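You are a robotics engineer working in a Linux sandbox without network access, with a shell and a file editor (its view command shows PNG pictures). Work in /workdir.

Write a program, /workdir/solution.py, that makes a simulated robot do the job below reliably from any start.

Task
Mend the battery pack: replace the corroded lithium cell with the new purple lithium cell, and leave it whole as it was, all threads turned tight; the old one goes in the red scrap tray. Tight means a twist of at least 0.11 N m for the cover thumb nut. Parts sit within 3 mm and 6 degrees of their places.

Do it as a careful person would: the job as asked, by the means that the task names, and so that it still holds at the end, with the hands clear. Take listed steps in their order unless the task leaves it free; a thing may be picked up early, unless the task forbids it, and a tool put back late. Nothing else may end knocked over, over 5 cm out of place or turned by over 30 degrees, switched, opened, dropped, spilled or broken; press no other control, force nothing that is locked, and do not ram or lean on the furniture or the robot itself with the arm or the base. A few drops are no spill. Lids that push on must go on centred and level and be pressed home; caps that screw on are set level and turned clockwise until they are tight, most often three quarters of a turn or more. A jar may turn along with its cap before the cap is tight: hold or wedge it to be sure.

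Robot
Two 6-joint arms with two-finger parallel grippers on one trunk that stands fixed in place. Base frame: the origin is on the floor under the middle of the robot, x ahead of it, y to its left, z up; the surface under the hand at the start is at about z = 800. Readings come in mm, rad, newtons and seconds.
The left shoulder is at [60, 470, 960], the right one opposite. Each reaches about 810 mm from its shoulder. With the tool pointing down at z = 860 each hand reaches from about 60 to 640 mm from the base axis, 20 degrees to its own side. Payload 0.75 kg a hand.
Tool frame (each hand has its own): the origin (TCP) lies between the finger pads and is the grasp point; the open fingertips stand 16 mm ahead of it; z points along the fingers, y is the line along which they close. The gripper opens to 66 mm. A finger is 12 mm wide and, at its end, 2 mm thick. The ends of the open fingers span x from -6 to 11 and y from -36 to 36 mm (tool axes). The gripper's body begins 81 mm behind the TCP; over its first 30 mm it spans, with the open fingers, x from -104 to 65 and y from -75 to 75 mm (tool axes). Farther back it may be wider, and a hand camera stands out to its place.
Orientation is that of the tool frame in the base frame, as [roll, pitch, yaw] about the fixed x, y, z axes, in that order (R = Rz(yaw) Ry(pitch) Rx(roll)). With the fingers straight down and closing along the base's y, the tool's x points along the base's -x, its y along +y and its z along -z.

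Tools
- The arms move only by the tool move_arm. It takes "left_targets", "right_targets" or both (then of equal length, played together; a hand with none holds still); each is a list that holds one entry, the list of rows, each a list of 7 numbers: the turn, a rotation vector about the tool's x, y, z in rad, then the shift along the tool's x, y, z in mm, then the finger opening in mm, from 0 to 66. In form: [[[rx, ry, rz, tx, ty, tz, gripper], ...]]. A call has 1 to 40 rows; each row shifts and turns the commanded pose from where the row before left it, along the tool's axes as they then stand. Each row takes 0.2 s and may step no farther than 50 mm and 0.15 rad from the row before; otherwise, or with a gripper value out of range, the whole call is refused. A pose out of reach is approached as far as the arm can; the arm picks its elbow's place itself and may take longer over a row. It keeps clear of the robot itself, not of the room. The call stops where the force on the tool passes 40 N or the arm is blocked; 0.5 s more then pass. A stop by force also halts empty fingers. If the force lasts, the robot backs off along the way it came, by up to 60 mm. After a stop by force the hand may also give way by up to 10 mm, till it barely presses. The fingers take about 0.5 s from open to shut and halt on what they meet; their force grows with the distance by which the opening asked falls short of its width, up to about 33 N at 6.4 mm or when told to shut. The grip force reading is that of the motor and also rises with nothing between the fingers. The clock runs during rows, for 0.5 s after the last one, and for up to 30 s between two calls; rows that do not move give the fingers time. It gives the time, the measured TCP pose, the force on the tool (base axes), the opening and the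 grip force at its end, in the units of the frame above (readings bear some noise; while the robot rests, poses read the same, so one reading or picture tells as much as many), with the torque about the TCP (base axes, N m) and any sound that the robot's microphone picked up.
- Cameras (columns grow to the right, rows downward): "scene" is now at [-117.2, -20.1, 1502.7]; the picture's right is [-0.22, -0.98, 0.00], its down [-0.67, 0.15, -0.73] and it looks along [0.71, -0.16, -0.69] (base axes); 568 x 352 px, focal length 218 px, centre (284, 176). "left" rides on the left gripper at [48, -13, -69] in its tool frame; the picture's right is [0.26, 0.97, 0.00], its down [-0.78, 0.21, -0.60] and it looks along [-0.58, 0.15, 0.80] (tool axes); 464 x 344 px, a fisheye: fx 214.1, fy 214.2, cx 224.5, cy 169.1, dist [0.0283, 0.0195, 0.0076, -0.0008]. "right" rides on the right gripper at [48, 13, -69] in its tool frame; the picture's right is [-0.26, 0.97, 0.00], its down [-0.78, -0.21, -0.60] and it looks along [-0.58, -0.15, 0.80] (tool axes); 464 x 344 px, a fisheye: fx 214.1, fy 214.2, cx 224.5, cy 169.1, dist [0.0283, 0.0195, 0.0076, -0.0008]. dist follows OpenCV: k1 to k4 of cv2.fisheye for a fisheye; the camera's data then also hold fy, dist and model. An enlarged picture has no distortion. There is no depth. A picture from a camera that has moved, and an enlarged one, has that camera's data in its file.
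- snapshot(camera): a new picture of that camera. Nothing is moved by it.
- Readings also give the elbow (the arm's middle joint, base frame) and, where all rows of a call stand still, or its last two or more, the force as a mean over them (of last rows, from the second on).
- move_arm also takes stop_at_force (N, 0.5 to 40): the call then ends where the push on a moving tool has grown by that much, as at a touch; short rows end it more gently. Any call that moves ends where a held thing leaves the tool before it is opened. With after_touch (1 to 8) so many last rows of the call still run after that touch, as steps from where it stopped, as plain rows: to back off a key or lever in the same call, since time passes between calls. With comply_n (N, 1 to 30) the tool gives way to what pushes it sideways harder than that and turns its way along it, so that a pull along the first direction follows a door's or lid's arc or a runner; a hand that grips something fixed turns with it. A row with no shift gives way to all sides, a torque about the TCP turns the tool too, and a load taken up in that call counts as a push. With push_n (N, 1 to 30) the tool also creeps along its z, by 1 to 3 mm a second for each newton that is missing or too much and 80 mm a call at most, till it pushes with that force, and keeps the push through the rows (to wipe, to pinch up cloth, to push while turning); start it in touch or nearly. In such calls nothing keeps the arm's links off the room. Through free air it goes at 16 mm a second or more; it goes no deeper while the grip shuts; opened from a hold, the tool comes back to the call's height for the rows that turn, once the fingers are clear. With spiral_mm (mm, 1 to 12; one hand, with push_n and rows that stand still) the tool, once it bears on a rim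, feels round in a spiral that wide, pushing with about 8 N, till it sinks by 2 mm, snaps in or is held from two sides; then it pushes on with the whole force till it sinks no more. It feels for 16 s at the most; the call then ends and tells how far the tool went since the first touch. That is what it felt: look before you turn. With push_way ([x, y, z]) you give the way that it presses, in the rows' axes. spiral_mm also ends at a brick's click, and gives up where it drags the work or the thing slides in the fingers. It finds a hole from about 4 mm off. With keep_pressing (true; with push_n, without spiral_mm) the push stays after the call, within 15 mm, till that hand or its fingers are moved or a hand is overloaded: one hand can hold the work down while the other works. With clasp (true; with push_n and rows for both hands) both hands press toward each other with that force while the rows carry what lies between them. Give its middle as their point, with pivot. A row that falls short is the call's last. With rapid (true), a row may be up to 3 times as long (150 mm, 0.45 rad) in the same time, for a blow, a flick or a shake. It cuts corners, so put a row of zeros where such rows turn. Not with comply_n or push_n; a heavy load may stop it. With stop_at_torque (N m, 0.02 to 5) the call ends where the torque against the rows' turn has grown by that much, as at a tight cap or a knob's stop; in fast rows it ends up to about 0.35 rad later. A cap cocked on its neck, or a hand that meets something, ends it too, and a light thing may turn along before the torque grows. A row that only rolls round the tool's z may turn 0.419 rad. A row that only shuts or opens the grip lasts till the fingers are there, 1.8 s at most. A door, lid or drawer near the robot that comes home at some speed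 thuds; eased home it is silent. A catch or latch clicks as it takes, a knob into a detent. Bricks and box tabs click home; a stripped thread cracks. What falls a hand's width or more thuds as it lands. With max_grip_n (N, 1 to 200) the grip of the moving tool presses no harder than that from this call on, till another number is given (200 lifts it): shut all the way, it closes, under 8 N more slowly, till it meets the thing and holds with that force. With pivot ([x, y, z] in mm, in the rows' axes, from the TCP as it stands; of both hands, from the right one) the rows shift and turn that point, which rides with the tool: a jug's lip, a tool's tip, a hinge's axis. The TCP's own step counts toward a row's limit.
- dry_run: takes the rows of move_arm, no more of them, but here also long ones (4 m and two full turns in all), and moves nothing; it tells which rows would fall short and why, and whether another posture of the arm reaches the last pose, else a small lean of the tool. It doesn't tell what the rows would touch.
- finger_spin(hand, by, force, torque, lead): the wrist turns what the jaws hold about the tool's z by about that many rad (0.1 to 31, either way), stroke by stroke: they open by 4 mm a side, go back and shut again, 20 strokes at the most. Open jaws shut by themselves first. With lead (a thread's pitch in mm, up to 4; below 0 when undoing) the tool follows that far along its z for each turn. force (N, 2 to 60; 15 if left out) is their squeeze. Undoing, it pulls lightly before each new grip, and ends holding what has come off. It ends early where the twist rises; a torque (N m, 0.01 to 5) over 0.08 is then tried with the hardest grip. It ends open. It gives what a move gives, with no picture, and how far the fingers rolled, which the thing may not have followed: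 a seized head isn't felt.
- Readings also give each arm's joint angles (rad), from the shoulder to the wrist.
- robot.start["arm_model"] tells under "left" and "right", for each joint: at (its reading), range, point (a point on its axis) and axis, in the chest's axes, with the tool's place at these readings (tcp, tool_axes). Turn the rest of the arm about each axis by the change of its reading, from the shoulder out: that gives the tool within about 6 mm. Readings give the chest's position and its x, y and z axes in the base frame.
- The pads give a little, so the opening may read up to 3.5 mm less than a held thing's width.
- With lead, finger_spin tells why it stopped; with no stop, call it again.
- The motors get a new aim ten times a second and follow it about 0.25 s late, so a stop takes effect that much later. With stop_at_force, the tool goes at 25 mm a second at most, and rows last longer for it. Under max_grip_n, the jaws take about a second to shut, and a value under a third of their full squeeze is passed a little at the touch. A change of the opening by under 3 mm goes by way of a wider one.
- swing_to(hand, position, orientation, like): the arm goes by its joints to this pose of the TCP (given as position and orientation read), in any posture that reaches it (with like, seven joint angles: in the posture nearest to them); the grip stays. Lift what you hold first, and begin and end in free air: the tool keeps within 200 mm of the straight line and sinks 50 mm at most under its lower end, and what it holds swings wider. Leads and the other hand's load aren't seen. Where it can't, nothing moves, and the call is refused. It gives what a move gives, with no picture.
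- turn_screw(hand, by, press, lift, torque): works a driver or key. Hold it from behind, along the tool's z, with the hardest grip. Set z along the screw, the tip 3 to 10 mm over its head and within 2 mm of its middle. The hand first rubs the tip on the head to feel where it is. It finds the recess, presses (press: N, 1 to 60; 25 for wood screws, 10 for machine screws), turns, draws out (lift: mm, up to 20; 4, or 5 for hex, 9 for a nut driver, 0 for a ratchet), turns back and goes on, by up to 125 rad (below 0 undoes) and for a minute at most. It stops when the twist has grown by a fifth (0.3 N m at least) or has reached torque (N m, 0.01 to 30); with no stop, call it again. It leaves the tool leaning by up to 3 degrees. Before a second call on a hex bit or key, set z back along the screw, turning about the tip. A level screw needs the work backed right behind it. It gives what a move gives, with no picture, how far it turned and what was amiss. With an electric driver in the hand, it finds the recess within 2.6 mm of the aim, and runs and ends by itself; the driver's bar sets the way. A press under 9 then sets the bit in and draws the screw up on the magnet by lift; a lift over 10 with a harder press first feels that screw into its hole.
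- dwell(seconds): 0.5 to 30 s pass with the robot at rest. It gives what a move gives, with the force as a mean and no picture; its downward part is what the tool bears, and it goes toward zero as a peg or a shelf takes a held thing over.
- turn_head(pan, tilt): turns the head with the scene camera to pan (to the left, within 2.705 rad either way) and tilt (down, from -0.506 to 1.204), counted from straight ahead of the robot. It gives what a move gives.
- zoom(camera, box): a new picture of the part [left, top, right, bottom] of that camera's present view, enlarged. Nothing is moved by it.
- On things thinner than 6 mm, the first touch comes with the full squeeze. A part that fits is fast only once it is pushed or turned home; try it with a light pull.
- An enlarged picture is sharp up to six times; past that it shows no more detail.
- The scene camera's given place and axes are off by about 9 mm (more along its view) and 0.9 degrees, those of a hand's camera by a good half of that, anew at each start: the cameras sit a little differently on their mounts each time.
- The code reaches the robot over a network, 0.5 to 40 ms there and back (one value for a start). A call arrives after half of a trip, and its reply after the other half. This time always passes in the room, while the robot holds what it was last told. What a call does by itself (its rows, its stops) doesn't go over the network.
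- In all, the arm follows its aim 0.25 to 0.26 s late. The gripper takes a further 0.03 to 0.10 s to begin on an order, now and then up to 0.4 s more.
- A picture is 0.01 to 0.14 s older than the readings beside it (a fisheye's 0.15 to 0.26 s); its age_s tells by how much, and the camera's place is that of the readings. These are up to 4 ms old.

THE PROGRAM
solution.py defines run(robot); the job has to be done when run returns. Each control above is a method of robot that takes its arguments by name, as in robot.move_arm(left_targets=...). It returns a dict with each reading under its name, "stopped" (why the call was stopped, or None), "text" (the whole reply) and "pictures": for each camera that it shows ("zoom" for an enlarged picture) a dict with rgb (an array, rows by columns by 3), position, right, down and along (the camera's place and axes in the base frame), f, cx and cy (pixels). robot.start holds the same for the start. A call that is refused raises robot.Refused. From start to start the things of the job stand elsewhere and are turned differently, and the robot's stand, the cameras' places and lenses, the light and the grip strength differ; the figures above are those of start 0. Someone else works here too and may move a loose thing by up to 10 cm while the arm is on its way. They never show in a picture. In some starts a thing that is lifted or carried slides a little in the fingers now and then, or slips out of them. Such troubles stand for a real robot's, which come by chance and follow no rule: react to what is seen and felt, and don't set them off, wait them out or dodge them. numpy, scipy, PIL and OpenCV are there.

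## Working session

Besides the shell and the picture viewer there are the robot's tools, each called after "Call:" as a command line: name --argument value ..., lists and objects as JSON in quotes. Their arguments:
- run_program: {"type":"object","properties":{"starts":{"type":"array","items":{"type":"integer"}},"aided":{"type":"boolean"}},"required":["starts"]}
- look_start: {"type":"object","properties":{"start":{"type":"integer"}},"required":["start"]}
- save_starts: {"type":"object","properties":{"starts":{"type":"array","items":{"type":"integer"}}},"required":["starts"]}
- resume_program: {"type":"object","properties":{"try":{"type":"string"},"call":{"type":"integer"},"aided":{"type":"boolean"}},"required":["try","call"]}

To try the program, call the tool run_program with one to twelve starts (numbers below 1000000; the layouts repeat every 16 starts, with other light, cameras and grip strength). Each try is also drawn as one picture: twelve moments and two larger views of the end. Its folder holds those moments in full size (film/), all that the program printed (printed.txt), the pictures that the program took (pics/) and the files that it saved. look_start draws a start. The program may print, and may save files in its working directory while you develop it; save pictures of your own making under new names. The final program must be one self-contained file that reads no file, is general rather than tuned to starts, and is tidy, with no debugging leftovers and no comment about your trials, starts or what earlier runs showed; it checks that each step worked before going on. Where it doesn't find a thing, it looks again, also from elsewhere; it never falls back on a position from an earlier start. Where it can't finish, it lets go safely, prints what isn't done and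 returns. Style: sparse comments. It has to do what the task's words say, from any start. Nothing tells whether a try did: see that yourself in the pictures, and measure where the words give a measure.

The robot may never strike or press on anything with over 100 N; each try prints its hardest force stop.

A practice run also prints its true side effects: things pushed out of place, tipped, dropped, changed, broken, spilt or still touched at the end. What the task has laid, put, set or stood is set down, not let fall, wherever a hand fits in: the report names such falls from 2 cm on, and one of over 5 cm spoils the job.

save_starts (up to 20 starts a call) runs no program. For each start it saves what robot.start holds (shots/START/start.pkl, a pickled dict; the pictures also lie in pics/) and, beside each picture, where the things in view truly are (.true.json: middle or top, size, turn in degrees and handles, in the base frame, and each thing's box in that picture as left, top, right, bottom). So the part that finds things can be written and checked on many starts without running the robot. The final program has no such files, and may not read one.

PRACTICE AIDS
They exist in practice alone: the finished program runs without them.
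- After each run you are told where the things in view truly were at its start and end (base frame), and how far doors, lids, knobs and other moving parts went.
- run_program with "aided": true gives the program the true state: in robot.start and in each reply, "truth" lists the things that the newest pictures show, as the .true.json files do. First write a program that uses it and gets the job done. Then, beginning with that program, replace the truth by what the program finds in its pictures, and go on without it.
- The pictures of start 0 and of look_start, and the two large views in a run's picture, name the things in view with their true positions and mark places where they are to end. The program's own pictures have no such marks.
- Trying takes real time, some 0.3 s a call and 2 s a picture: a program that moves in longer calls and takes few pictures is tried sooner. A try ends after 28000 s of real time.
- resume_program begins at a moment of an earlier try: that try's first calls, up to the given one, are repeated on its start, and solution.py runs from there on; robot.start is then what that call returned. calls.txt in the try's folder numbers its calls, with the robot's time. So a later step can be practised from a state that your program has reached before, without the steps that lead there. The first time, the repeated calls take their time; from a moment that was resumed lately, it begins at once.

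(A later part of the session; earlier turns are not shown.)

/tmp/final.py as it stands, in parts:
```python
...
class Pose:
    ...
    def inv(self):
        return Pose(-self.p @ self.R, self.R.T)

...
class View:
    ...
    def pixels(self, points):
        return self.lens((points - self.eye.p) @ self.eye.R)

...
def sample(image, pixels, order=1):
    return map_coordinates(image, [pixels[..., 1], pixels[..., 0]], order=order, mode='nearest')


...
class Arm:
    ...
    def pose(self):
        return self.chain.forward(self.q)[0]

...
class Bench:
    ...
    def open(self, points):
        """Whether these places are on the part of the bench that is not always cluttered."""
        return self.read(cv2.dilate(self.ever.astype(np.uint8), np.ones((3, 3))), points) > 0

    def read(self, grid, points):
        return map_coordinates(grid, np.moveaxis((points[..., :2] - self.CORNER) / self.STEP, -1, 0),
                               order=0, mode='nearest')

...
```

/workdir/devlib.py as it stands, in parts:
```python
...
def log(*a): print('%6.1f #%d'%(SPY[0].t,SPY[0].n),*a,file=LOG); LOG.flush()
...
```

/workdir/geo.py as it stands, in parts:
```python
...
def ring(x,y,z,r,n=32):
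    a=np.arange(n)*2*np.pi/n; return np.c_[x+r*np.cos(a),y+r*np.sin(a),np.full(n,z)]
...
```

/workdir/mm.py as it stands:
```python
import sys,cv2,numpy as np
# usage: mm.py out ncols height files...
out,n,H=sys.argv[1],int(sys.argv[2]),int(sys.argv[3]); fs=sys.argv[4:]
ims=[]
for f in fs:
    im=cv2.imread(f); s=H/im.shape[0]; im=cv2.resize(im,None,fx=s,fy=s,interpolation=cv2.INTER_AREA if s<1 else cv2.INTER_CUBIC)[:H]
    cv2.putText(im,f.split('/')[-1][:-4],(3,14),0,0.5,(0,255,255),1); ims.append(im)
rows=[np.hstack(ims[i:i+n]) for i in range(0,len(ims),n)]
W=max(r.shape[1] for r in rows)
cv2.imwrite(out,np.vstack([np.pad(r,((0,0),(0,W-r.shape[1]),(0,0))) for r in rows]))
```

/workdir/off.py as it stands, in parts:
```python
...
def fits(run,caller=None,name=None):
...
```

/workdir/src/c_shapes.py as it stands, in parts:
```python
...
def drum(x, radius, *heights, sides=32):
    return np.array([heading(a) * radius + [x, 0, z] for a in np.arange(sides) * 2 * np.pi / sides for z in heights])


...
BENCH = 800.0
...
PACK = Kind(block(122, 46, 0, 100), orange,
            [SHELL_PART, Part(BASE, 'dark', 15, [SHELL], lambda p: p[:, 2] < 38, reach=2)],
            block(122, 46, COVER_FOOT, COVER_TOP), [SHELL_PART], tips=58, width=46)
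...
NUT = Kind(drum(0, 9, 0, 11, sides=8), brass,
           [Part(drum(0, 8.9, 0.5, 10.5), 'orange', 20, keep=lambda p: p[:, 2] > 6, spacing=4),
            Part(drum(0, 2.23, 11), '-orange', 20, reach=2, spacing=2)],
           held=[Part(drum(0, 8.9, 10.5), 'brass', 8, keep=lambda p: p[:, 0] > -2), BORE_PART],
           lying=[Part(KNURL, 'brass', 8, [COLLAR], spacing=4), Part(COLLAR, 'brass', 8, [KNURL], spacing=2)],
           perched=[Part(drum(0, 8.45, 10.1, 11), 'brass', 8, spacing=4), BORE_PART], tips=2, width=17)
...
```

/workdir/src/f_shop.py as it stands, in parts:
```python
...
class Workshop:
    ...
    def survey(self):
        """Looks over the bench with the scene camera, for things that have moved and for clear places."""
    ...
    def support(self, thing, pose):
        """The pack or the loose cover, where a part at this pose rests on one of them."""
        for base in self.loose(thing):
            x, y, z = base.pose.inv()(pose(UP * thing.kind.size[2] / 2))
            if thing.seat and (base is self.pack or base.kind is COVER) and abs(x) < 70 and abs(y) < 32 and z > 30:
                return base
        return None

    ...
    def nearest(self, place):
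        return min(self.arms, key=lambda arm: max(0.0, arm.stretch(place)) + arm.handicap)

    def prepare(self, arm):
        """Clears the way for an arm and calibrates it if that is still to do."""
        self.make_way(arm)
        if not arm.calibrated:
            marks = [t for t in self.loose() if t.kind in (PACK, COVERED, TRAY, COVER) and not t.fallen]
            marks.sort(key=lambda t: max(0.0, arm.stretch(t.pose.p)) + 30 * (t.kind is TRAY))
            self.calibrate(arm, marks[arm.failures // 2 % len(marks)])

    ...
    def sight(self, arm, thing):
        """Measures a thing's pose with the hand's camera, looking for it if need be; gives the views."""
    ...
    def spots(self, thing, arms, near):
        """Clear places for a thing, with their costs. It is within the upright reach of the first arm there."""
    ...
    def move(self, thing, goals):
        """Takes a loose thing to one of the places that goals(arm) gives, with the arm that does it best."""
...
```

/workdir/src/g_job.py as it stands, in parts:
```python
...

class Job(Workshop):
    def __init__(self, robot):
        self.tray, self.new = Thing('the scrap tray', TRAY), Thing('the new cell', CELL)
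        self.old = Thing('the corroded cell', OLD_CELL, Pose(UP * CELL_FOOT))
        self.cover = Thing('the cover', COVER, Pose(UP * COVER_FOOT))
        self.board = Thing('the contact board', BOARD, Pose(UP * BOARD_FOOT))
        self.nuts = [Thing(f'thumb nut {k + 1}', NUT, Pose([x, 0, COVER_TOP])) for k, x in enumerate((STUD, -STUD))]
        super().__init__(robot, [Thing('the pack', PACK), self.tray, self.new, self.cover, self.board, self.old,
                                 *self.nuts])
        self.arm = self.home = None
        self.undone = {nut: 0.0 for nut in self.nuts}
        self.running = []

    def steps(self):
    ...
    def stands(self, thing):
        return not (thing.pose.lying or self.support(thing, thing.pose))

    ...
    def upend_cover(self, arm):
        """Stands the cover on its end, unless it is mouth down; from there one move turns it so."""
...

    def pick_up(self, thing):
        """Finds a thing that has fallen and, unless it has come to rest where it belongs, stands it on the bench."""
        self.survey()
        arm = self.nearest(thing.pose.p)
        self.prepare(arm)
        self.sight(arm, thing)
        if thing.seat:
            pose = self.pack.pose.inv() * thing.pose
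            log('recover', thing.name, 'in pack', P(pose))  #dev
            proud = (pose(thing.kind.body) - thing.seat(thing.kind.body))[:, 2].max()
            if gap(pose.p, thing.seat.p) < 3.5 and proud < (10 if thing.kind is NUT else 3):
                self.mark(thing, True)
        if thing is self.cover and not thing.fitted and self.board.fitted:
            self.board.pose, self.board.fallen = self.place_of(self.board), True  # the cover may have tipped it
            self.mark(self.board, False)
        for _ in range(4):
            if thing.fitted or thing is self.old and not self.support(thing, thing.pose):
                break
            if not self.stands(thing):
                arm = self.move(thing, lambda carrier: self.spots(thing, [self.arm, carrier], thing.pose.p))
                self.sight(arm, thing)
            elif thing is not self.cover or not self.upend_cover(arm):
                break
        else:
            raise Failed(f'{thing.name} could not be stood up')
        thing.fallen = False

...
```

```bash
cd /workdir && ls runs | tail -8; for d in runs/053*; do echo $d; grep -a "TRUTH\|TROUBLE\|DROP" $d/log.txt | cut -c1-260; done; cat src/d_arm.py
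```

```text
052_start79
052_start80
052_start81
052_start85
053_start0
053_start12
053_start2
053_start9
runs/053_start0
 175.8 #155 DROP row 8 of 14
 179.2 #156 TROUBLE u thumb nut 1 left the fingers 
 246.0 #220 TRUTH True False [299.  228.2 799. ] yaw -42.8 [('thumb nut', [353.0, 127.0, 894.0], -89.0, 0), ('thumb nut', [305.0, 231.0, 805.0], -34.0, 0)]
 267.0 #240 DROP row 7 of 13
 270.2 #241 TROUBLE c thumb nut 1 left the fingers 
 304.4 #274 TRUTH True False [218.5 203.6 795.9] yaw -57.1 [('thumb nut', [353.0, 127.0, 894.0], -89.0, 0), ('thumb nut', [225.0, 205.0, 805.0], 167.0, 180)]
 326.4 #298 DROP row 6 of 12
 329.3 #299 TROUBLE c thumb nut 1 left the fingers 
 358.7 #328 TRUTH True False [268.9 138.2 797.5] yaw -89.7 [('thumb nut', [353.0, 127.0, 894.0], -89.0, 0), ('thumb nut', [276.0, 141.0, 805.0], -175.0, 180)]
 380.7 #352 DROP row 8 of 13
 383.8 #353 TROUBLE c thumb nut 1 left the fingers 
 468.2 #439 TRUTH True False [276.  227.  797.3] yaw -37.6 [('thumb nut', [353.0, 127.0, 894.0], -89.0, 0), ('thumb nut', [282.0, 229.0, 807.0], 157.0, 174)]
 489.2 #463 DROP row 5 of 11
 491.9 #464 TROUBLE c thumb nut 1 left the fingers 
runs/053_start12
 157.2 #134 DROP row 8 of 14
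 160.6 #135 TROUBLE u thumb nut 1 left the fingers 
 175.5 #149 TRUTH True False [333.7 238.4 799.8] yaw 45.0 [('thumb nut', [326.0, 246.0, 805.0], -78.0, 0), ('thumb nut', [318.0, 115.0, 894.0], -95.0, 0)]
 192.8 #165 TROUBLE c the fingers did not get round thumb nut 1 
 196.2 #168 TRUTH True False [333.8 238.4 799.9] yaw 46.7 [('thumb nut', [326.0, 246.0, 805.0], -78.0, 0), ('thumb nut', [318.0, 115.0, 894.0], -95.0, 0)]
 217.4 #188 DROP row 4 of 9
 219.7 #189 TROUBLE c thumb nut 1 left the fingers 
 231.7 #200 TRUTH True False [330.5 239.6 800.4] yaw -68.0 [('thumb nut', [323.0, 248.0, 805.0], -79.0, 0), ('thumb nut', [325.0, 100.0, 894.0], -96.0, 0)]
 251.9 #221 DROP row 4 of 9
 254.2 #222 TROUBLE c thumb nut 1 left the fingers 
 265.7 #233 TRUTH True False [329.8 241.3 800.1] yaw -40.1 [('thumb nut', [322.0, 249.0, 805.0], -77.0, 0), ('thumb nut', [326.0, 101.0, 894.0], -101.0, 0)]
 283.4 #250 DROP row 4 of 9
 285.7 #251 TROUBLE c thumb nut 1 left the fingers 
runs/053_start2
 168.0 #147 DROP row 5 of 11
 170.7 #148 TROUBLE u thumb nut 1 left the fingers 
 197.0 #174 TROUBLE r neither hand can move thumb nut 1 
 197.0 #174 TRUTH False False [458.5 266.5 809.8] yaw 147.1 tilt 90.2 [('thumb nut', [459.0, 266.0, 808.0], -119.0, 90), ('thumb nut', [390.0, 109.0, 894.0], -125.0, 0)]
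 313.4 #264 TRUTH True False [523.9 314.2 801.3] yaw -22.9 [('thumb nut', [519.0, 317.0, 805.0], -179.0, 0), ('thumb nut', [390.0, 109.0, 894.0], -125.0, 0)]
 333.3 #285 DROP row 3 of 9
 335.6 #286 TROUBLE c thumb nut 1 left the fingers 
 364.2 #315 TRUTH True False [503.2 281.5 801.2] yaw -24.8 [('thumb nut', [498.0, 285.0, 805.0], 177.0, 0), ('thumb nut', [390.0, 109.0, 894.0], -125.0, 0)]
 390.4 #339 DROP row 15 of 20
 394.9 #340 TROUBLE c thumb nut 1 left the fingers 
 427.0 #373 TROUBLE r neither hand can move thumb nut 1 
 427.0 #373 TRUTH False False [556.4 288.2 809.3] yaw -39.7 tilt 90.0 [('thumb nut', [555.0, 287.0, 808.0], 40.0, 90), ('thumb nut', [390.0, 109.0, 894.0], -125.0, 0)]
 541.9 #464 TRUTH True False [506.5 314.9 800.9] yaw 3.7 [('thumb nut', [502.0, 318.0, 805.0], 24.0, 0), ('thumb nut', [390.0, 109.0, 894.0], -125.0, 0)]
 562.4 #485 DROP row 6 of 12
 565.4 #486 TROUBLE c thumb nut 1 left the fingers 
 597.2 #519 TRUTH True False [470.9 245.9 800.1] yaw -28.3 [('thumb nut', [466.0, 249.0, 805.0], 16.0, 0), ('thumb nut', [390.0, 109.0, 894.0], -125.0, 0)]
 614.4 #537 DROP row 10 of 16
 618.1 #538 TROUBLE c thumb nut 1 left the fingers 
runs/053_start9
 176.7 #155 DROP row 15 of 21
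 181.4 #156 TROUBLE u thumb nut 1 left the fingers 
 197.8 #170 TRUTH True False [356.5 116.1 801.1] yaw -5.8 [('thumb nut', [292.0, 91.0, 894.0], -57.0, 0), ('thumb nut', [350.0, 124.0, 805.0], -145.0, 0)]
 219.4 #190 DROP row 6 of 11
 222.2 #191 TROUBLE c thumb nut 1 left the fingers 
 277.0 #241 TRUTH True False [430.7 146.8 800.5] yaw -50.6 [('thumb nut', [292.0, 91.0, 894.0], -57.0, 0), ('thumb nut', [425.0, 154.0, 805.0], -111.0, 0)]
 295.4 #260 DROP row 7 of 13
 298.5 #261 TROUBLE c thumb nut 1 left the fingers 
 331.7 #294 TRUTH True False [382.   64.9 800.7] yaw -47.8 [('thumb nut', [292.0, 91.0, 894.0], -57.0, 0), ('thumb nut', [375.0, 73.0, 805.0], -119.0, 0)]
 353.9 #318 DROP row 5 of 11
 356.7 #319 TROUBLE c thumb nut 1 left the fingers 
 444.9 #399 TROUBLE r thumb nut 1 was not found 
 444.9 #399 TRUTH False False [349.5  14.7 800. ] yaw -68.6 [('thumb nut', [291.0, 91.0, 894.0], -57.0, 0), ('thumb nut', [321.0, 109.0, 808.0], 118.0, 90)]
 530.6 #472 TROUBLE r thumb nut 1 was not found 
 530.6 #472 TRUTH False False [349.5  14.7 800. ] yaw -68.6 [('thumb nut', [291.0, 91.0, 894.0], -57.0, 0), ('thumb nut', [321.0, 109.0, 808.0], 118.0, 90)]
 615.0 #544 TROUBLE r thumb nut 1 was not found 
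 615.0 #544 TRUTH False False [349.5  14.7 800. ] yaw -68.6 [('thumb nut', [291.0, 91.0, 894.0], -57.0, 0), ('thumb nut', [321.0, 109.0, 808.0], 118.0, 90)]


# ---------------------------------------------------------------- the arms

class Failed(Exception):
    """A step did not work; it may on another attempt."""


class Dropped(Failed):
    """What the hand held has left it."""


class Arm:
    """One arm. Poses and joint angles are true ones: the readings with the calibration applied."""

    SLACK = np.array([3, 15, 5, 4, 5, 3]) * 1e-3
    SAG = np.array([0, 42, 24, 0, 0, 0]) * 1e-6
    GIVE = np.array([0, 7.5, 4.3, 0, 0, 0]) * 1e-6
    ROLL = 2.85

    def __init__(self, robot, hand):
        self.robot, self.hand = robot, hand
        self.side = 1 if hand == 'left' else -1
        self.chain = self.model = Chain(robot.start, hand)
        self.offsets, self.trim = np.zeros(6), np.zeros(6)
        self.load, self.calibrated, self.failures = None, False, 0
        self.take(robot.start)
        self.aim, self.asked = None, 66.0
        self.white = white_of(robot.start['pictures'][hand])
        self.wide = View(robot.start['pictures'][hand])
        self.mount = self.reading.inv() * self.wide.eye

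    def take(self, reply):
        def get(name):
            return np.array(reply[f'{self.hand}_{name}'], float)
        self.reading = Pose(get('position'), Rotation.from_euler('xyz', get('orientation')).as_matrix())
        rough = get('joint angles')[JOINTS]
        fine = self.model.inverse(self.reading, rough)
        self.read = rough if fine is None else fine
        self.opening, self.force, self.torque = float(get('opening')), get('ft_force'), get('wrist_torque')
        self.stopped = reply.get('stopped')
        if self.stopped:
            self.aim = None
        if self.load and self.opening < self.load.kind.width - 5:
            raise Dropped(f'{self.load.name} left the fingers')

    @property
    def q(self):
        return self.read + self.offsets

    @property
    def pose(self):
        return self.chain.forward(self.q)[0]

    @property
    def handicap(self):
        """The cost of the calibration, while that is still to do."""
        return 0 if self.calibrated else 25 + 100 * self.failures

    def reach(self, pose, roll=None, spare=0.08):
        """Joint angles for a pose that keep 'spare' from the limits, or None. With 'roll', the wrist takes that."""
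        if np.linalg.norm(pose([0, 0, -200]) - self.chain.shoulder) > 620 - 100 * spare:
            return None
        q = self.chain.inverse(pose, self.q)
        if q is None:
            return None
        q[5] = (wrap(q[5] - self.offsets[5]) if roll is None else roll) + self.offsets[5]
        left = np.ptp(self.chain.range, axis=1) / 2 - np.abs(q - self.offsets - self.chain.range.mean(1))
        return q if left.min() > 0.02 + spare and q[4] > 0.12 + 3 * spare else None

    def joints(self, pose, roll=None):
        q = self.reach(pose, roll, 0.0)
        if q is None:
            raise Failed('a place is out of reach')
        return q

    def outward(self, place):
        return unit(at(place, 0) - at(self.chain.shoulder, 0))

    def stretch(self, places):
        """How far these places lie beyond the reach of the upright hand."""
        return np.linalg.norm(places[..., :2] - self.chain.shoulder[:2], axis=-1) - 570

    def upright(self, place):
        out = self.outward(place)
        return Pose(place, fingers_down(np.arctan2(out[1], out[0])))

    def facing(self, target, distance):
        """A pose that points at the target from this far, leaning no more than it must."""
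        for lean in np.arange(0, 1.1, 0.08):
            pose = self.upright(target) * Pose(R=rot([0, -lean, 0])) * Pose(-UP * distance)
            if self.reach(pose.moved(UP * 15 + self.outward(target) * 8), 0.0) is not None:
                return pose
        raise Failed('a place is too far off to look at')

    def order(self, q, way=0.0, push=0.0):
        """The pose to command so that soft, sticking joints going this way end at q."""
        lever = self.chain.forward(q)[1][2]
        lead = self.SLACK * way + (self.SAG - self.GIVE * push) * lever
        return self.model.forward(q - self.offsets + self.trim + lead)[0]

    def send(self, rows):
        self.take(self.robot.move_arm(**{self.hand + '_targets': [rows]}))

    def anchor(self):
        """Rows count from the last command, which is not known after a stop: gives a new one."""
        if self.aim is None:
            self.aim = self.reading
            self.swing(self.order(self.q))
            self.aim = self.aim or self.reading

    def follow(self, orders):
        self.anchor()
        rows = []
        for order in orders:
            step = self.aim.inv() * order
            turn = rotvec(step.R)
            count = int(max(np.linalg.norm(step.p) / 45, np.linalg.norm(turn) / 0.145)) + 1
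            for k in range(count):
                shift = rot(turn * k / count).T @ step.p / count
                rows.append([*map(float, turn / count), *map(float, shift), self.asked])
            self.aim = order
        for first in range(0, len(rows), 40):
            self.send(rows[first:first + 40])
            if self.stopped:
                break

    def line(self, goal, step):
        """Poses and wrist angles on the straight way to these joint angles."""
        start = self.q
        a, b = (self.chain.forward(np.r_[q[:5], 0])[0] for q in (start, goal))
        turn = rotvec(b.R @ a.R.T)
        whole = np.linalg.norm(turn) + abs(goal[5] - start[5])
        shares = np.linspace(0, 1, int(max(np.linalg.norm(b.p - a.p) / step, whole / 0.13)) + 2)
        rolls = start[5] + (goal[5] - start[5]) * shares
        return [(a.moved((b.p - a.p) * share, turn * share) * Pose(R=yawed(-roll * self.side)), roll)
                for share, roll in zip(shares, rolls)]

    def go(self, line):
        path = [self.q]
        for pose, roll in line:
            nearer = (pose.moved(-self.outward(pose.p) * back) for back in (0, 3, 8, 16, 32, 64))
            q = next((q for q in (self.chain.inverse(p, path[-1]) for p in nearer) if q is not None), path[-1])
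            path.append(np.r_[q[:5], roll])
        ways = np.clip(np.diff(path, axis=0) * min(len(line), 6) / 0.004, -1, 1)
        self.follow([self.order(q, way) for q, way in zip(path[1:], ways)])

    def glide(self, goal, step=25.0):
        """Goes in a straight line to a pose or to joint angles."""
        self.go(self.line(self.joints(goal) if isinstance(goal, Pose) else goal, step)[1:])

    def lift(self, by, step=25.0):
        heights = np.linspace(0, by, int(abs(by) / step) + 2)[1:]
        self.go([(self.pose.moved(UP * z), self.q[5]) for z in heights])

    def swing(self, order):
        angles = Rotation.from_matrix(order.R).as_euler('xyz')
        try:
            reply = self.robot.swing_to(hand=self.hand, position=order.p.tolist(), orientation=angles.tolist(),
                                        like=np.insert(self.read, 2, 0).tolist())
        except self.robot.Refused:
            log('REFUSED swing')  #dev
            self.follow([order])
        else:
            self.aim = order
            self.take(reply)

    def run_up(self, q):
        """The change of the joints from which they come down on q, each from one side."""
        jac = self.chain.forward(q)[1]
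        back = np.linalg.solve(jac, np.r_[UP * 8, np.zeros(3)])
        back[[0, 3, 5]] = 0.005, -0.012 * np.sign(jac[:2, 0] @ jac[:2, 3]), 0.01
        return back

    def sink(self, q):
        self.swing(self.order(q, -np.sign(self.run_up(q))))

    def settle(self, goal, tolerance=0.5, tries=6):
        """Comes down on a pose till it is met; gives the miss."""
        q = self.joints(goal) if isinstance(goal, Pose) else goal
        goal, back, trim = self.chain.forward(q)[0], self.run_up(q), self.trim
        for attempt in range(tries):
            self.swing(self.order(q + back + np.sign(back) * 0.004, np.sign(back)))
            self.sink(q)
            miss = goal.p - self.pose.p
            if np.linalg.norm(miss) > 9 or attempt and miss[2] < -2:
                self.trim = trim
                break
            self.trim = self.trim + np.clip(q - self.q, -0.02, 0.02) * (0.9 if attempt == 0 else 0.6)
            if np.hypot(*miss[:2]) < tolerance and abs(miss[2]) < 1 + tolerance:
                break
        return miss

    def press(self, force):
        """Holds the place, bearing down with about this force."""
        self.follow([self.order(self.q, 0.0, force)])

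    def roll(self, by):
        """Turns the wrist alone; positive is clockwise seen from above."""
        self.anchor()
        count = int(abs(by) / 0.41) + 1
        self.aim = self.aim * Pose(R=yawed(by))
        self.send([[0, 0, float(by / count), 0, 0, 0, self.asked]] * count + self.pause(min(count, 2)))

    def twist(self):
        """The clockwise torque of the wrist, as a mean of readings."""
        readings = [self.torque[2]]
        for _ in range(2):
            self.send(self.pause(1))
            readings.append(self.torque[2])
        return float(np.mean(readings))

    def pause(self, count):
        return [[0, 0, 0, 0, 0, 0, self.asked]] * count

    def roll_to(self, angle):
        self.roll((self.read[5] - angle) * self.side)

    def jaws(self, opening, width=None):
        """Opens the fingers, or shuts them on a thing of this width; tells whether they got there."""
        self.asked = float(opening)
        for _ in range(3):
            self.send(self.pause(1))
            if abs(self.opening - (width or opening)) < 3.3:
                return True
        return False

    def look(self, points=None, margin=14):
        """A picture from the hand's camera, enlarged round these points if any are given."""
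        for _ in range(4):
            before = self.read
            self.send(self.pause(1))
            if np.abs(self.read - before).max() < 0.004:
                break
        self.wide.eye = self.pose * self.mount
        picture = None
        if points is not None:
            box = self.wide.box(points, margin)
            if (box[2:] - box[:2]).max() < 300:
                picture = self.robot.zoom(camera=self.hand, box=box.tolist())['pictures']['zoom']
        view = View(picture or self.robot.snapshot(camera=self.hand)['pictures'][self.hand], self.white)
        view.read, view.opening = self.read, self.opening
        self.place_view(view)
        return view

    def place_view(self, view):
        view.tool = self.chain.forward(view.read + self.offsets)[0]
        view.eye = view.tool * self.mount
        view.hidden = view.shadow([view.tool(finger(side, view.opening, 70)) for side in (1, -1)], 4)

    def calibrate(self, views, kind, guess):
        """Finds the joints' offsets and the camera's mount from views of one thing; gives its pose."""
        spread = np.r_[0.02, 0.02, 0.02, 0.06, 0.06, 0.08, [5.0] * 3, [0.01] * 3, 30, 30, 1, 0.2]
        mount, x = self.mount, np.zeros(16)

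        def unpack(x):
            return x[:6], mount.moved(x[6:9], x[9:12]), guess.moved(x[12:15], UP * x[15])

        def misses(x):
            offsets, camera, pose = unpack(x)
            back = pose.inv()
            return np.concatenate([t.misses(back * self.chain.forward(t.view.read + offsets)[0] * camera)
                                   for t in on_thing] + [t.misses(camera) for t in on_fingers])

        for reach in (18, 11, 5, 2.5, 1.3):
            on_thing, on_fingers = [], []
            for view in views:
                pose = unpack(x)[2]
                if reach == 18:
                    pose = search(view, kind.colour(view), kind.hull, pose, 60, 0.3)[0]
                on_thing.append(Trace(view, kind.parts[:1 if reach > 3 else 2], pose, min(reach, 12)))
                tips = [Part(finger(side, view.opening), 'dark', 30, keep=lambda p: p[:, 2] > -8) for side in (1, -1)]
                on_fingers.append(Trace(view, tips, view.tool, reach, hidden=False))
            if reach == 18:
                x = solve(misses, x, spread, 40)
            x = solve(misses, x, spread, reach * 0.55)
            self.offsets, self.mount, pose = unpack(x)
            for view in views:
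                self.place_view(view)
        self.last_fit = x, misses(x), on_thing, on_fingers  #dev

        def share(traces, eye):
            return sum((np.abs(t.misses(eye(t))) < 1.2).sum() for t in traces) / max(1, sum(t.expected for t in traces))

        self.calibrated = (share(on_thing, lambda t: pose.inv() * t.view.eye) > 0.6
                           and share(on_fingers, lambda t: self.mount) > 0.3)
        log('calibration shares', share(on_thing, lambda t: pose.inv() * t.view.eye), share(on_fingers, lambda t: self.mount))  #dev
        if not self.calibrated:
            self.offsets, self.mount, self.failures = np.zeros(6), mount, self.failures + 1
            raise Failed('the hand camera did not show what was expected')
        return pose
```

```bash
cd /workdir && grep -a -A40 "#241 TROUBLE" runs/053_start0/log.txt | cut -c1-220 | head -30; ls runs/053_start0 | grep "^k02[6-7]"; grep -a -A70 "#319 TROUBLE" runs/053_start9/log.txt | cut -c1-200 | head -50;  ls runs/053_start9 | grep "^k03[2-9]"
```

```text
 270.2 #241 TROUBLE c thumb nut 1 left the fingers 
 274.6 #245    shows the pack 0.86 [-3.  0.  0.]
 274.6 #245    shows the scrap tray 0.76 [ 3. -3.  0.]
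 274.6 #245    shows the new cell 0.79 [0. 0. 0.]
 274.6 #245 survey the pack [347.   77.6 800.3] yaw -88.6 the scrap tray [ 410.2 -157.5  801.5] yaw -10.1 the new cell [323.3 -87.2 799.5] yaw 0.0 thumb nut 1 [335.9  74.8 800. ] yaw -52.4
 283.5 #252    shows thumb nut 1 0.0 [0. 0. 0.]
 283.5 #252    shows thumb nut 1 0.0 [0. 0. 0.]
 283.5 #252 sight left thumb nut 1 [335.9  74.8 800. ] yaw -52.4 share [0.] moved [0. 0. 0.]
 290.5 #260    seek thumb nut 1 0.74 0.67 [220.1 203.8 799.5] yaw -52.8
 290.5 #260    seek thumb nut 1 0.74 0.67 [214.6 205.6 808.9] yaw -22.6 tilt 90.0
 290.5 #260    seek thumb nut 1 0.70 0.58 [219.1 201.9 799.4] yaw -52.4
 290.5 #260    seek thumb nut 1 0.79 0.67 [215.4 199.9 808.9] yaw 7.5 tilt 90.0
 297.5 #267    shows thumb nut 1 1.0 [-2.7   1.66  0.  ]
 297.5 #267    shows thumb nut 1 0.87 [-2.7   1.66  0.  ]
 297.5 #267 sight left thumb nut 1 [222.9 209.9 805.1] yaw -149.6 tilt 90.0 share [0.44 0.59 0.59 0.59 0.6  0.58 0.48 0.36 0.49 0.58 0.61 0.57 0.45 0.4  0.52] moved [ 7.51 10.01 -3.78]
 304.4 #274    shows thumb nut 1 1.0 [-3.  0.  0.]
 304.4 #274    shows thumb nut 1 1.0 [0. 0. 0.]
 304.4 #274 sight left thumb nut 1 [218.5 203.6 795.9] yaw -57.1 share [0.92 0.92 0.92] moved [-1.61 -0.27 -3.56]
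 304.4 #274 recover thumb nut 1 in pack [-129.1 -125.3   -4.5] yaw 31.4
 304.4 #274 TRUTH True False [218.5 203.6 795.9] yaw -57.1 [('thumb nut', [353.0, 127.0, 894.0], -89.0, 0), ('thumb nut', [225.0, 205.0, 805.0], 167.0, 180)]
 310.4 #281    shows thumb nut 1 0.9 [0. 0. 0.]
 310.4 #281    shows thumb nut 1 1.0 [0. 0. 0.]
 310.4 #281 sight left thumb nut 1 [218.7 203.6 796.7] yaw -62.3 share [0.92 0.92 0.92] moved [0.13 0.07 0.79]
 314.9 #285 confirm thumb nut 1 0.79 [ 0.61 -1.8  -2.21]
 322.1 #294 grasp thumb nut 1 miss [-0.32  0.57 -0.87] q [ 1.03  0.19  2.23  0.    0.72 -0.85] lean 0.00
 326.4 #298 DROP row 6 of 12
 329.3 #299 TROUBLE c thumb nut 1 left the fingers 
 336.6 #306    shows the pack 0.86 [-3.  0.  0.]
 336.6 #306    shows the scrap tray 0.76 [3. 0. 0.]
 336.6 #306    shows the new cell 0.78 [0. 0. 0.]
k0267_031_sight.jpg
k0267_032_sight.jpg
k0274_033_sight.jpg
k0274_034_sight.jpg
 356.7 #319 TROUBLE c thumb nut 1 left the fingers 
 361.9 #323    shows the pack 0.78 [-3.  0.  0.]
 361.9 #323    shows the scrap tray 0.81 [3. 0. 0.]
 361.9 #323    shows the new cell 0.77 [0. 0. 0.]
 361.9 #323 survey the pack [325.3  43.2 800.4] yaw -56.3 the scrap tray [ 366.3 -156.7  802.6] yaw -89.7 the new cell [391.8 -50.1 799.5] yaw 0.1 thumb nut 1 [349.5  14.7 800. ] yaw -68.6
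 370.9 #330    shows thumb nut 1 0.0 [0. 0. 0.]
 370.9 #330    shows thumb nut 1 0.0 [0. 0. 0.]
 370.9 #330 sight left thumb nut 1 [353.4   6.  888.6] yaw -56.8 share [0.09] moved [ 2.46  1.95 -0.88]
 376.8 #337    shows thumb nut 1 0.0 [0. 0. 0.]
 376.8 #337    shows thumb nut 1 0.0 [0. 0. 0.]
 376.8 #337 sight left thumb nut 1 [349.5  14.7 800. ] yaw -68.6 share [0.] moved [0. 0. 0.]
 383.4 #345    seek thumb nut 1 0.71 0.40 [320.9  98.1 800.2] yaw -68.4
 383.4 #345    seek thumb nut 1 0.73 0.33 [321.2 104.6 809.2] yaw -41.6 tilt 90.0
 389.6 #352    shows thumb nut 1 0.58 [6. 3. 0.]
 389.6 #352    shows thumb nut 1 0.53 [-6.  0.  0.]
 389.6 #352 sight left thumb nut 1 [328.4 101.2 799.5] yaw -65.3 share [0.11 0.18 0.07] moved [ 7.43  3.11 -0.64]
 395.5 #359    shows thumb nut 1 0.69 [-15.  -6.   0.]
 395.5 #359    shows thumb nut 1 0.59 [3. 3. 0.]
 395.5 #359 sight left thumb nut 1 [320.5 107.4 812.3] yaw 114.6 tilt 90.0 share [0.23 0.18 0.23 0.23 0.12 0.15 0.08 0.14 0.16 0.23 0.16 0.19 0.23 0.15 0.12] moved [-0.63  2.79  3.15]
 402.3 #362    shows the pack 0.78 [-3.  0.  0.]
 402.3 #362    shows the scrap tray 0.81 [3. 0. 0.]
 402.3 #362    shows the new cell 0.78 [0. 0. 0.]
 402.3 #362 survey the pack [325.3  43.2 800.4] yaw -56.3 the scrap tray [ 366.3 -156.7  802.6] yaw -89.7 the new cell [391.8 -50.1 799.5] yaw 0.1 thumb nut 1 [349.5  14.7 800. ] yaw -68.6
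 411.1 #369    seek thumb nut 1 0.91 0.75 [323.   98.9 800.1] yaw -68.7
 411.1 #369    seek thumb nut 1 0.88 0.17 [328.9 103.  809. ] yaw 52.1 tilt 90.0
 411.1 #369    seek thumb nut 1 0.80 0.44 [320.1  95.9 800.1] yaw -68.3
 411.1 #369    seek thumb nut 1 0.84 0.42 [319.8 102.1 809.1] yaw -36.4 tilt 90.0
 417.5 #376    shows thumb nut 1 0.57 [3. 3. 0.]
 417.5 #376    shows thumb nut 1 0.59 [-9.  0.  0.]
 417.5 #376 sight left thumb nut 1 [327.8 104.3 798.8] yaw -69.9 share [0.16 0.19 0.05] moved [ 4.83  5.46 -1.39]
 423.4 #383    shows thumb nut 1 0.75 [-14.03  -2.03   0.  ]
 423.4 #383    shows thumb nut 1 0.55 [2.3  4.82 0.  ]
 423.4 #383 sight left thumb nut 1 [312.6  91.4 808.4] yaw 125.7 tilt 90.0 share [0.15 0.19 0.16 0.22 0.17 0.16 0.17 0.21 0.25 0.27 0.25 0.18 0.16 0.11 0.19] moved [ -7.2  -10.72  -0.69]
 431.1 #390    shows thumb nut 1 0.69 [0.97 2.03 0.  ]
 431.1 #390    shows thumb nut 1 0.66 [-14.03  11.03   0.  ]
 431.1 #390 sight left thumb nut 1 [331.9 103.4 806.5] yaw -145.8 tilt 89.9 share [0.19 0.33 0.17 0.31 0.17 0.14 0.23 0.17 0.2  0.27 0.2  0.16 0.16 0.16 0.21] moved [ 2.99  0.38 -2.51]
 444.9 #399 TROUBLE r thumb nut 1 was not found 
 444.9 #399 TRUTH False False [349.5  14.7 800. ] yaw -68.6 [('thumb nut', [291.0, 91.0, 894.0], -57.0, 0), ('thumb nut', [321.0, 109.0, 808.0], 118.0, 90)]
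 450.5 #402    shows the pack 0.78 [-3.  0.  0.]
 450.5 #402    shows the scrap tray 0.81 [3. 0. 0.]
 450.5 #402    shows the new cell 0.77 [0. 0. 0.]
 450.5 #402 survey the pack [325.3  43.2 800.4] yaw -56.3 the scrap tray [ 366.3 -156.7  802.6] yaw -89.7 the new cell [391.8 -50.1 799.5] yaw 0.1 thumb nut 1 [349.5  14.7 800. ] yaw -68.6
 459.7 #409    shows thumb nut 1 0.0 [0. 0. 0.]
 459.7 #409    shows thumb nut 1 0.0 [0. 0. 0.]
 459.7 #409 sight left thumb nut 1 [347.9   6.  896.2] yaw -58.2 share [0.05] moved [-3.07  1.95  6.66]
 465.7 #416    shows thumb nut 1 0.0 [0. 0. 0.]
 465.7 #416    shows thumb nut 1 0.0 [0. 0. 0.]
 465.7 #416 sight left thumb nut 1 [349.5  14.7 800. ] yaw -68.6 share [0.] moved [0. 0. 0.]
 473.0 #425    seek thumb nut 1 0.54 0.42 [320.7  98.  800.2] yaw -68.4
 473.0 #425    seek thumb nut 1 0.65 0.33 [319.2 102.2 809.2] yaw -30.6 tilt 90.0
k0323_042_survey.jpg
k0330_043_sight.jpg
k0330_044_sight.jpg
k0337_045_sight.jpg
k0337_046_sight.jpg
k0352_047_sight.jpg
k0352_048_sight.jpg
k0359_049_sight.jpg
k0359_050_sight.jpg
k0362_051_survey.jpg
k0376_052_sight.jpg
k0376_053_sight.jpg
k0383_054_sight.jpg
k0383_055_sight.jpg
k0390_056_sight.jpg
k0390_057_sight.jpg
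```

```bash
cd /workdir && python3 mm.py /tmp/m.png 4 330 runs/053_start0/k0274_03[34]* runs/053_start0/k02[01]*sight* runs/053_start9/k0359_0* runs/053_start9/k0383_0* runs/053_start9/k0362*; ls runs/053_start0/k02[01]*sight*
```

```text
[ WARN:0@0.031] global loadsave.cpp:275 findDecoder imread_('runs/053_start0/k02[01]*sight*'): can't open/read file: check file path/integrity
Traceback (most recent call last):
  File "/workdir/mm.py", line 6, in <module>
    im=cv2.imread(f); s=H/im.shape[0]; im=cv2.resize(im,None,fx=s,fy=s,interpolation=cv2.INTER_AREA if s<1 else cv2.INTER_CUBIC)[:H]
                          ^^^^^^^^
AttributeError: 'NoneType' object has no attribute 'shape'
ls: cannot access 'runs/053_start0/k02[01]*sight*': No such file or directory
```

View /tmp/m.png

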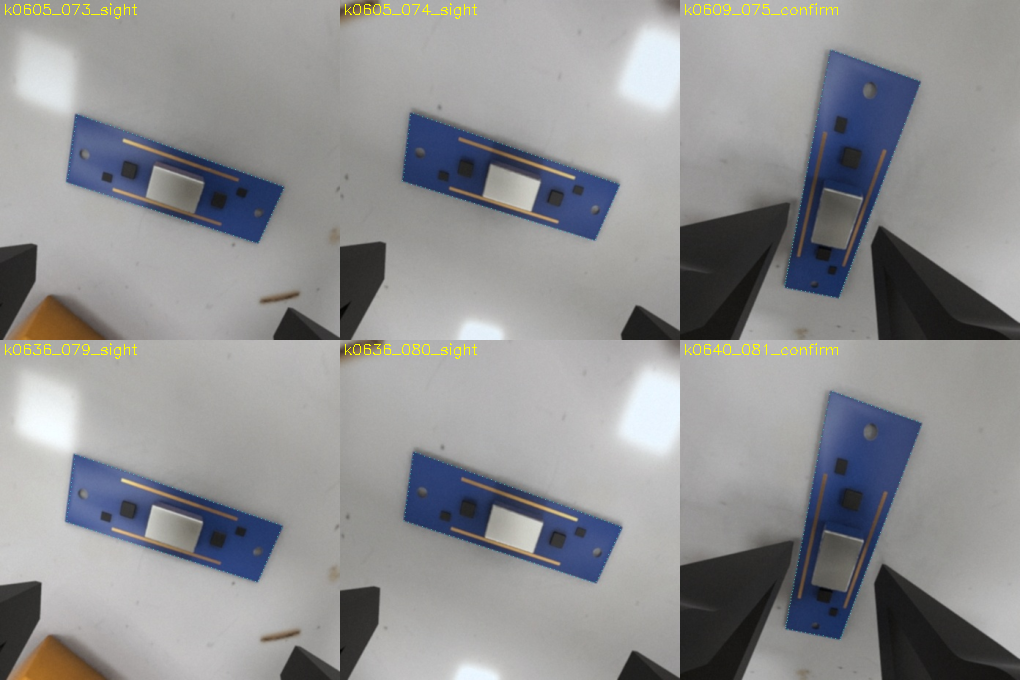

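```bash
cd /workdir && python3 mm.py /tmp/m.png 4 330 runs/053_start0/k0274_03[34]* runs/053_start0/k0220*sight* runs/053_start9/k0359_0* runs/053_start9/k0383_0* runs/053_start9/k0362*
```

```text
(no output)
```

View /tmp/m.png

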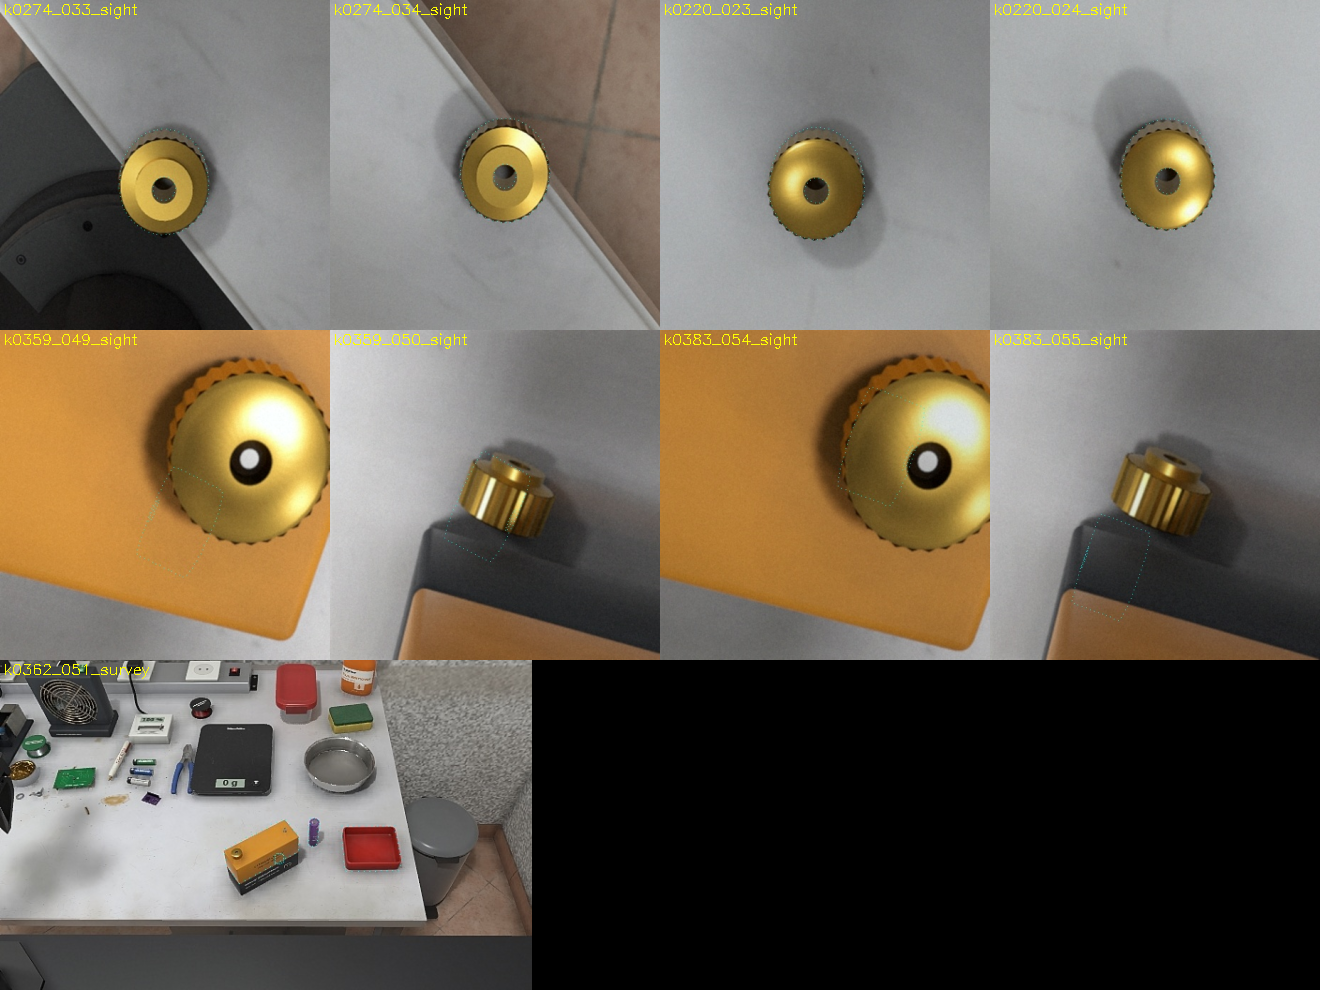

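```bash
cd /workdir && cat > /tmp/c1.py <<'E'
exec(open('/workdir/off.py').read())
def collar(view,pose):
    radii=np.arange(3.8,6.9,0.15)
    rings=np.array([sample(view.smooth[...,1],view.pixels(pose(drum(0,r,11)))) for r in radii])
    bend=np.abs(rings[4:]-2*rings[2:-2]+rings[:-4]).max(0)/rings.mean(0)
    return np.median(bend), np.percentile(bend,75)
for run in ['053_start0','053_start2','053_start9','053_start12','052_start70','052_start73','052_start79','052_start80','052_start81','052_start78']:
    last=None; out=[]
    for r in fits(run,['sight'],['NUT.parts']):
        if r.share>.62 and r.n!=last:
            last=r.n; out.append('#%d z%.0f '%(r.n,r.result.p[2])+' '.join('%.3f/%.3f'%collar(v,r.result) for v in r.views))
    print(run,*out,sep='\n   ')
E
time python3 /tmp/c1.py 2>&1 | tail -80
```

```text
053_start0
   #220 z799 0.053/0.060 0.041/0.049
   #227 z798 0.047/0.055 0.043/0.057
   #274 z796 0.376/0.481 0.303/0.530
   #281 z797 0.313/0.621 0.388/0.468
   #328 z797 0.313/0.540 0.314/0.399
   #335 z796 0.315/0.433 0.307/0.525
   #439 z797 0.382/0.621 0.347/0.462
   #448 z798 0.315/0.429 0.412/0.609
053_start2
   #264 z801 0.025/0.029 0.025/0.035
   #272 z801 0.026/0.036 0.027/0.033
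   #315 z801 0.025/0.039 0.023/0.030
   #322 z800 0.024/0.029 0.023/0.030
   #464 z801 0.028/0.042 0.026/0.031
   #472 z800 0.026/0.034 0.025/0.029
   #519 z800 0.024/0.027 0.026/0.030
   #526 z800 0.023/0.031 0.027/0.033
053_start9
   #170 z801 0.047/0.058 0.044/0.058
   #177 z800 0.049/0.067 0.042/0.052
   #241 z801 0.049/0.060 0.048/0.058
   #249 z801 0.046/0.057 0.044/0.061
   #294 z801 0.043/0.055 0.038/0.046
   #301 z801 0.045/0.053 0.041/0.062
053_start12
   #149 z800 0.048/0.057 0.040/0.056
   #156 z800 0.047/0.058 0.038/0.048
   #176 z801 0.048/0.074 0.039/0.047
   #200 z800 0.040/0.051 0.043/0.051
   #207 z800 0.042/0.057 0.038/0.047
   #233 z800 0.037/0.043 0.040/0.052
   #240 z801 0.044/0.054 0.043/0.049
052_start70
   #609 z800 0.025/0.029 0.021/0.025
   #787 z799 0.023/0.031 0.023/0.029
052_start73
   #678 z800 0.030/0.035 0.033/0.039
   #889 z800 0.037/0.046 0.030/0.037
052_start79
   #785 z799 0.027/0.030 0.023/0.027
   #969 z799 0.027/0.031 0.024/0.027
052_start80
   #646 z800 0.041/0.047 0.044/0.052
   #846 z800 0.044/0.056 0.044/0.048
052_start81
   #745 z800 0.047/0.051 0.043/0.053
   #944 z800 0.043/0.047 0.035/0.045
052_start78
   #697 z799 0.033/0.043 0.031/0.037
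   #892 z799 0.035/0.040 0.033/0.038
real	0m8.609s
user	0m7.828s
sys	0m0.936s
```

```bash
cd /workdir && cat ed.py && cp -r src old/src_053 && python3 - <<'E'
exec(open('ed.py').read())
s=open('src/g_job.py').read()
a=s.index('    def pick_up(self, thing):'); b=s.index('        if thing.seat:\n            pose = self.pack.pose.inv() * thing.pose')
s=s[:a]+'''    def beside_pack(self, thing):
        """Whether a low thing lies too close to the pack for the fingers."""
        corners = self.pack.pose.inv()(thing.pose(thing.kind.body))[:, :2]
        return thing.top < BENCH + 22 and (np.abs(corners) < PACK.size[:2] / 2 + 30).all(1).any()

    def find_fallen(self, thing):
        """Measures a fallen thing; gives the arm that saw it and the views. The pack makes way for it once."""
        self.survey()
        arm = self.nearest(thing.pose.p)
        self.prepare(arm)
        may_shift = thing is not self.pack and thing not in self.made_way
        try:
            views = self.sight(arm, thing)
            if not (may_shift and self.beside_pack(thing)):
                return arm, views
        except Failed:
            if not may_shift:
                raise
        self.made_way.append(thing)
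        away = self.pack.pose.p + [0, 160 * self.arm.side, 0]
        self.move(self.pack, lambda carrier: self.spots(self.pack, [self.arm, carrier], away))
        return self.find_fallen(thing)

    def pick_up(self, thing):
        """Finds a thing that has fallen and, unless it has come to rest where it belongs, stands it on the bench."""
        arm, views = self.find_fallen(thing)
'''+s[b:]
old=s[s.index('        for _ in range(4):\n            if thing.fitted or thing is self.old'):s.index("            elif thing is not self.cover or not self.upend_cover(arm):")]
new='''        for _ in range(4):
            if thing.fitted or thing is self.old and not self.support(thing, thing.pose):
                break
            inverted = thing.kind is NUT and not thing.pose.lying and min(ring(v, thing.pose, 5.2, 11) for v in views) > 0.15
            if inverted or not self.stands(thing):
                way = NUT.toppled if inverted else Pose()
                arm = self.move(thing, lambda carrier: [(pose * way, cost) for pose, cost
                                                        in self.spots(thing, [self.arm, carrier], thing.pose.p)])
                views = self.sight(arm, thing)
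'''
new=new.replace('''            inverted = thing.kind is NUT and not thing.pose.lying and min(ring(v, thing.pose, 5.2, 11) for v in views) > 0.15
''','''            inverted = thing.kind is NUT and self.stands(thing) and collar_shows(views, thing.pose)
''')
s=s.replace(old,new)
s=s.replace("        self.running = []\n","        self.running, self.made_way = [], []\n")
s=s.replace('''

class Job(Workshop):''','''

def collar_shows(views, pose):
    """Whether a standing nut shows the rim of its collar, as it does upside down, in place of its smooth dome."""
    rings = pose([drum(0, radius, 11) for radius in np.arange(3.8, 6.9, 0.15)])
    levels = [sample(view.smooth[..., 1], view.pixels(rings)) for view in views]
    return min(np.median(np.abs(a[4:] - 2 * a[2:-2] + a[:-4]).max(0) / a.mean(0)) for a in levels) > 0.15


class Job(Workshop):''')
open('src/g_job.py','w').write(s)
E
grep -n "def pick_up" -A36 src/g_job.py; python3 - <<'E'
import re
for k in (0,9,12):
    print(k,open('/workdir/runs/053_start%d/log.txt'%k).readline()[:200]); 
E
ls shots | tr '\n' ' '; grep -a -c "" runs/053_start0/calls.txt; head -3 runs/053_start0/calls.txt
```

```text
def sub(f,a,b):
    f='/workdir/src/'+f if '/' not in f else f
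    s=open(f).read(); assert s.count(a)==1,(f,a,s.count(a)); open(f,'w').write(s.replace(a,b))
def between(f,a,b,new):
    f='/workdir/src/'+f
    s=open(f).read(); assert s.count(a)==1,(a,s.count(a)); i=s.index(a); j=s.index(b,i); open(f,'w').write(s[:i]+new+s[j:])
523:    def pick_up(self, thing):
524-        """Finds a thing that has fallen and, unless it has come to rest where it belongs, stands it on the bench."""
525-        arm, views = self.find_fallen(thing)
526-        if thing.seat:
527-            pose = self.pack.pose.inv() * thing.pose
528-            log('recover', thing.name, 'in pack', P(pose))  #dev
529-            proud = (pose(thing.kind.body) - thing.seat(thing.kind.body))[:, 2].max()
530-            if gap(pose.p, thing.seat.p) < 3.5 and proud < (10 if thing.kind is NUT else 3):
531-                self.mark(thing, True)
532-        if thing is self.cover and not thing.fitted and self.board.fitted:
533-            self.board.pose, self.board.fallen = self.place_of(self.board), True  # the cover may have tipped it
534-            self.mark(self.board, False)
535-        for _ in range(4):
536-            if thing.fitted or thing is self.old and not self.support(thing, thing.pose):
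537-                break
538-            inverted = thing.kind is NUT and self.stands(thing) and collar_shows(views, thing.pose)
539-            if inverted or not self.stands(thing):
540-                way = NUT.toppled if inverted else Pose()
541-                arm = self.move(thing, lambda carrier: [(pose * way, cost) for pose, cost
542-                                                        in self.spots(thing, [self.arm, carrier], thing.pose.p)])
543-                views = self.sight(arm, thing)
544-            elif thing is not self.cover or not self.upend_cover(arm):
545-                break
546-        else:
547-            raise Failed(f'{thing.name} could not be stood up')
548-        thing.fallen = False
549-
550-    def let_go(self):
551-        """Stands down what a hand still holds, and lifts the hands clear."""
552-        for arm in self.arms:
553-            thing = arm.load
554-            if thing and arm.opening > thing.kind.width - 5:
555-                held = arm.pose * thing.grip
556-                goals = [(cost + 10 * np.linalg.norm(rotvec(pose.R @ held.R.T)), pose)
557-                         for pose, cost in self.spots(thing, [arm], held.p)
558-                         if arm.reach(pose * thing.grip.inv()) is not None]
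559-                self.put(arm, min(goals, key=lambda goal: goal[0], default=(0, level(thing.pose or held)))[1])
0    8.7 #9    seek the pack 0.86 1.00 [348.5  75.9 800.1] yaw -86.3

9    8.7 #9    seek the pack 0.75 0.98 [325.1  42.8 798.9] yaw -56.9

12    8.7 #9    seek the pack 0.65 0.94 [328.8 152.7 797.5] yaw 85.5

0 1 10 11 12 13 14 15 2 3 4 5 6 7 8 9 464
1 0.8 s swing_to
2 1.6 s move_arm
3 3.7 s move_arm
```

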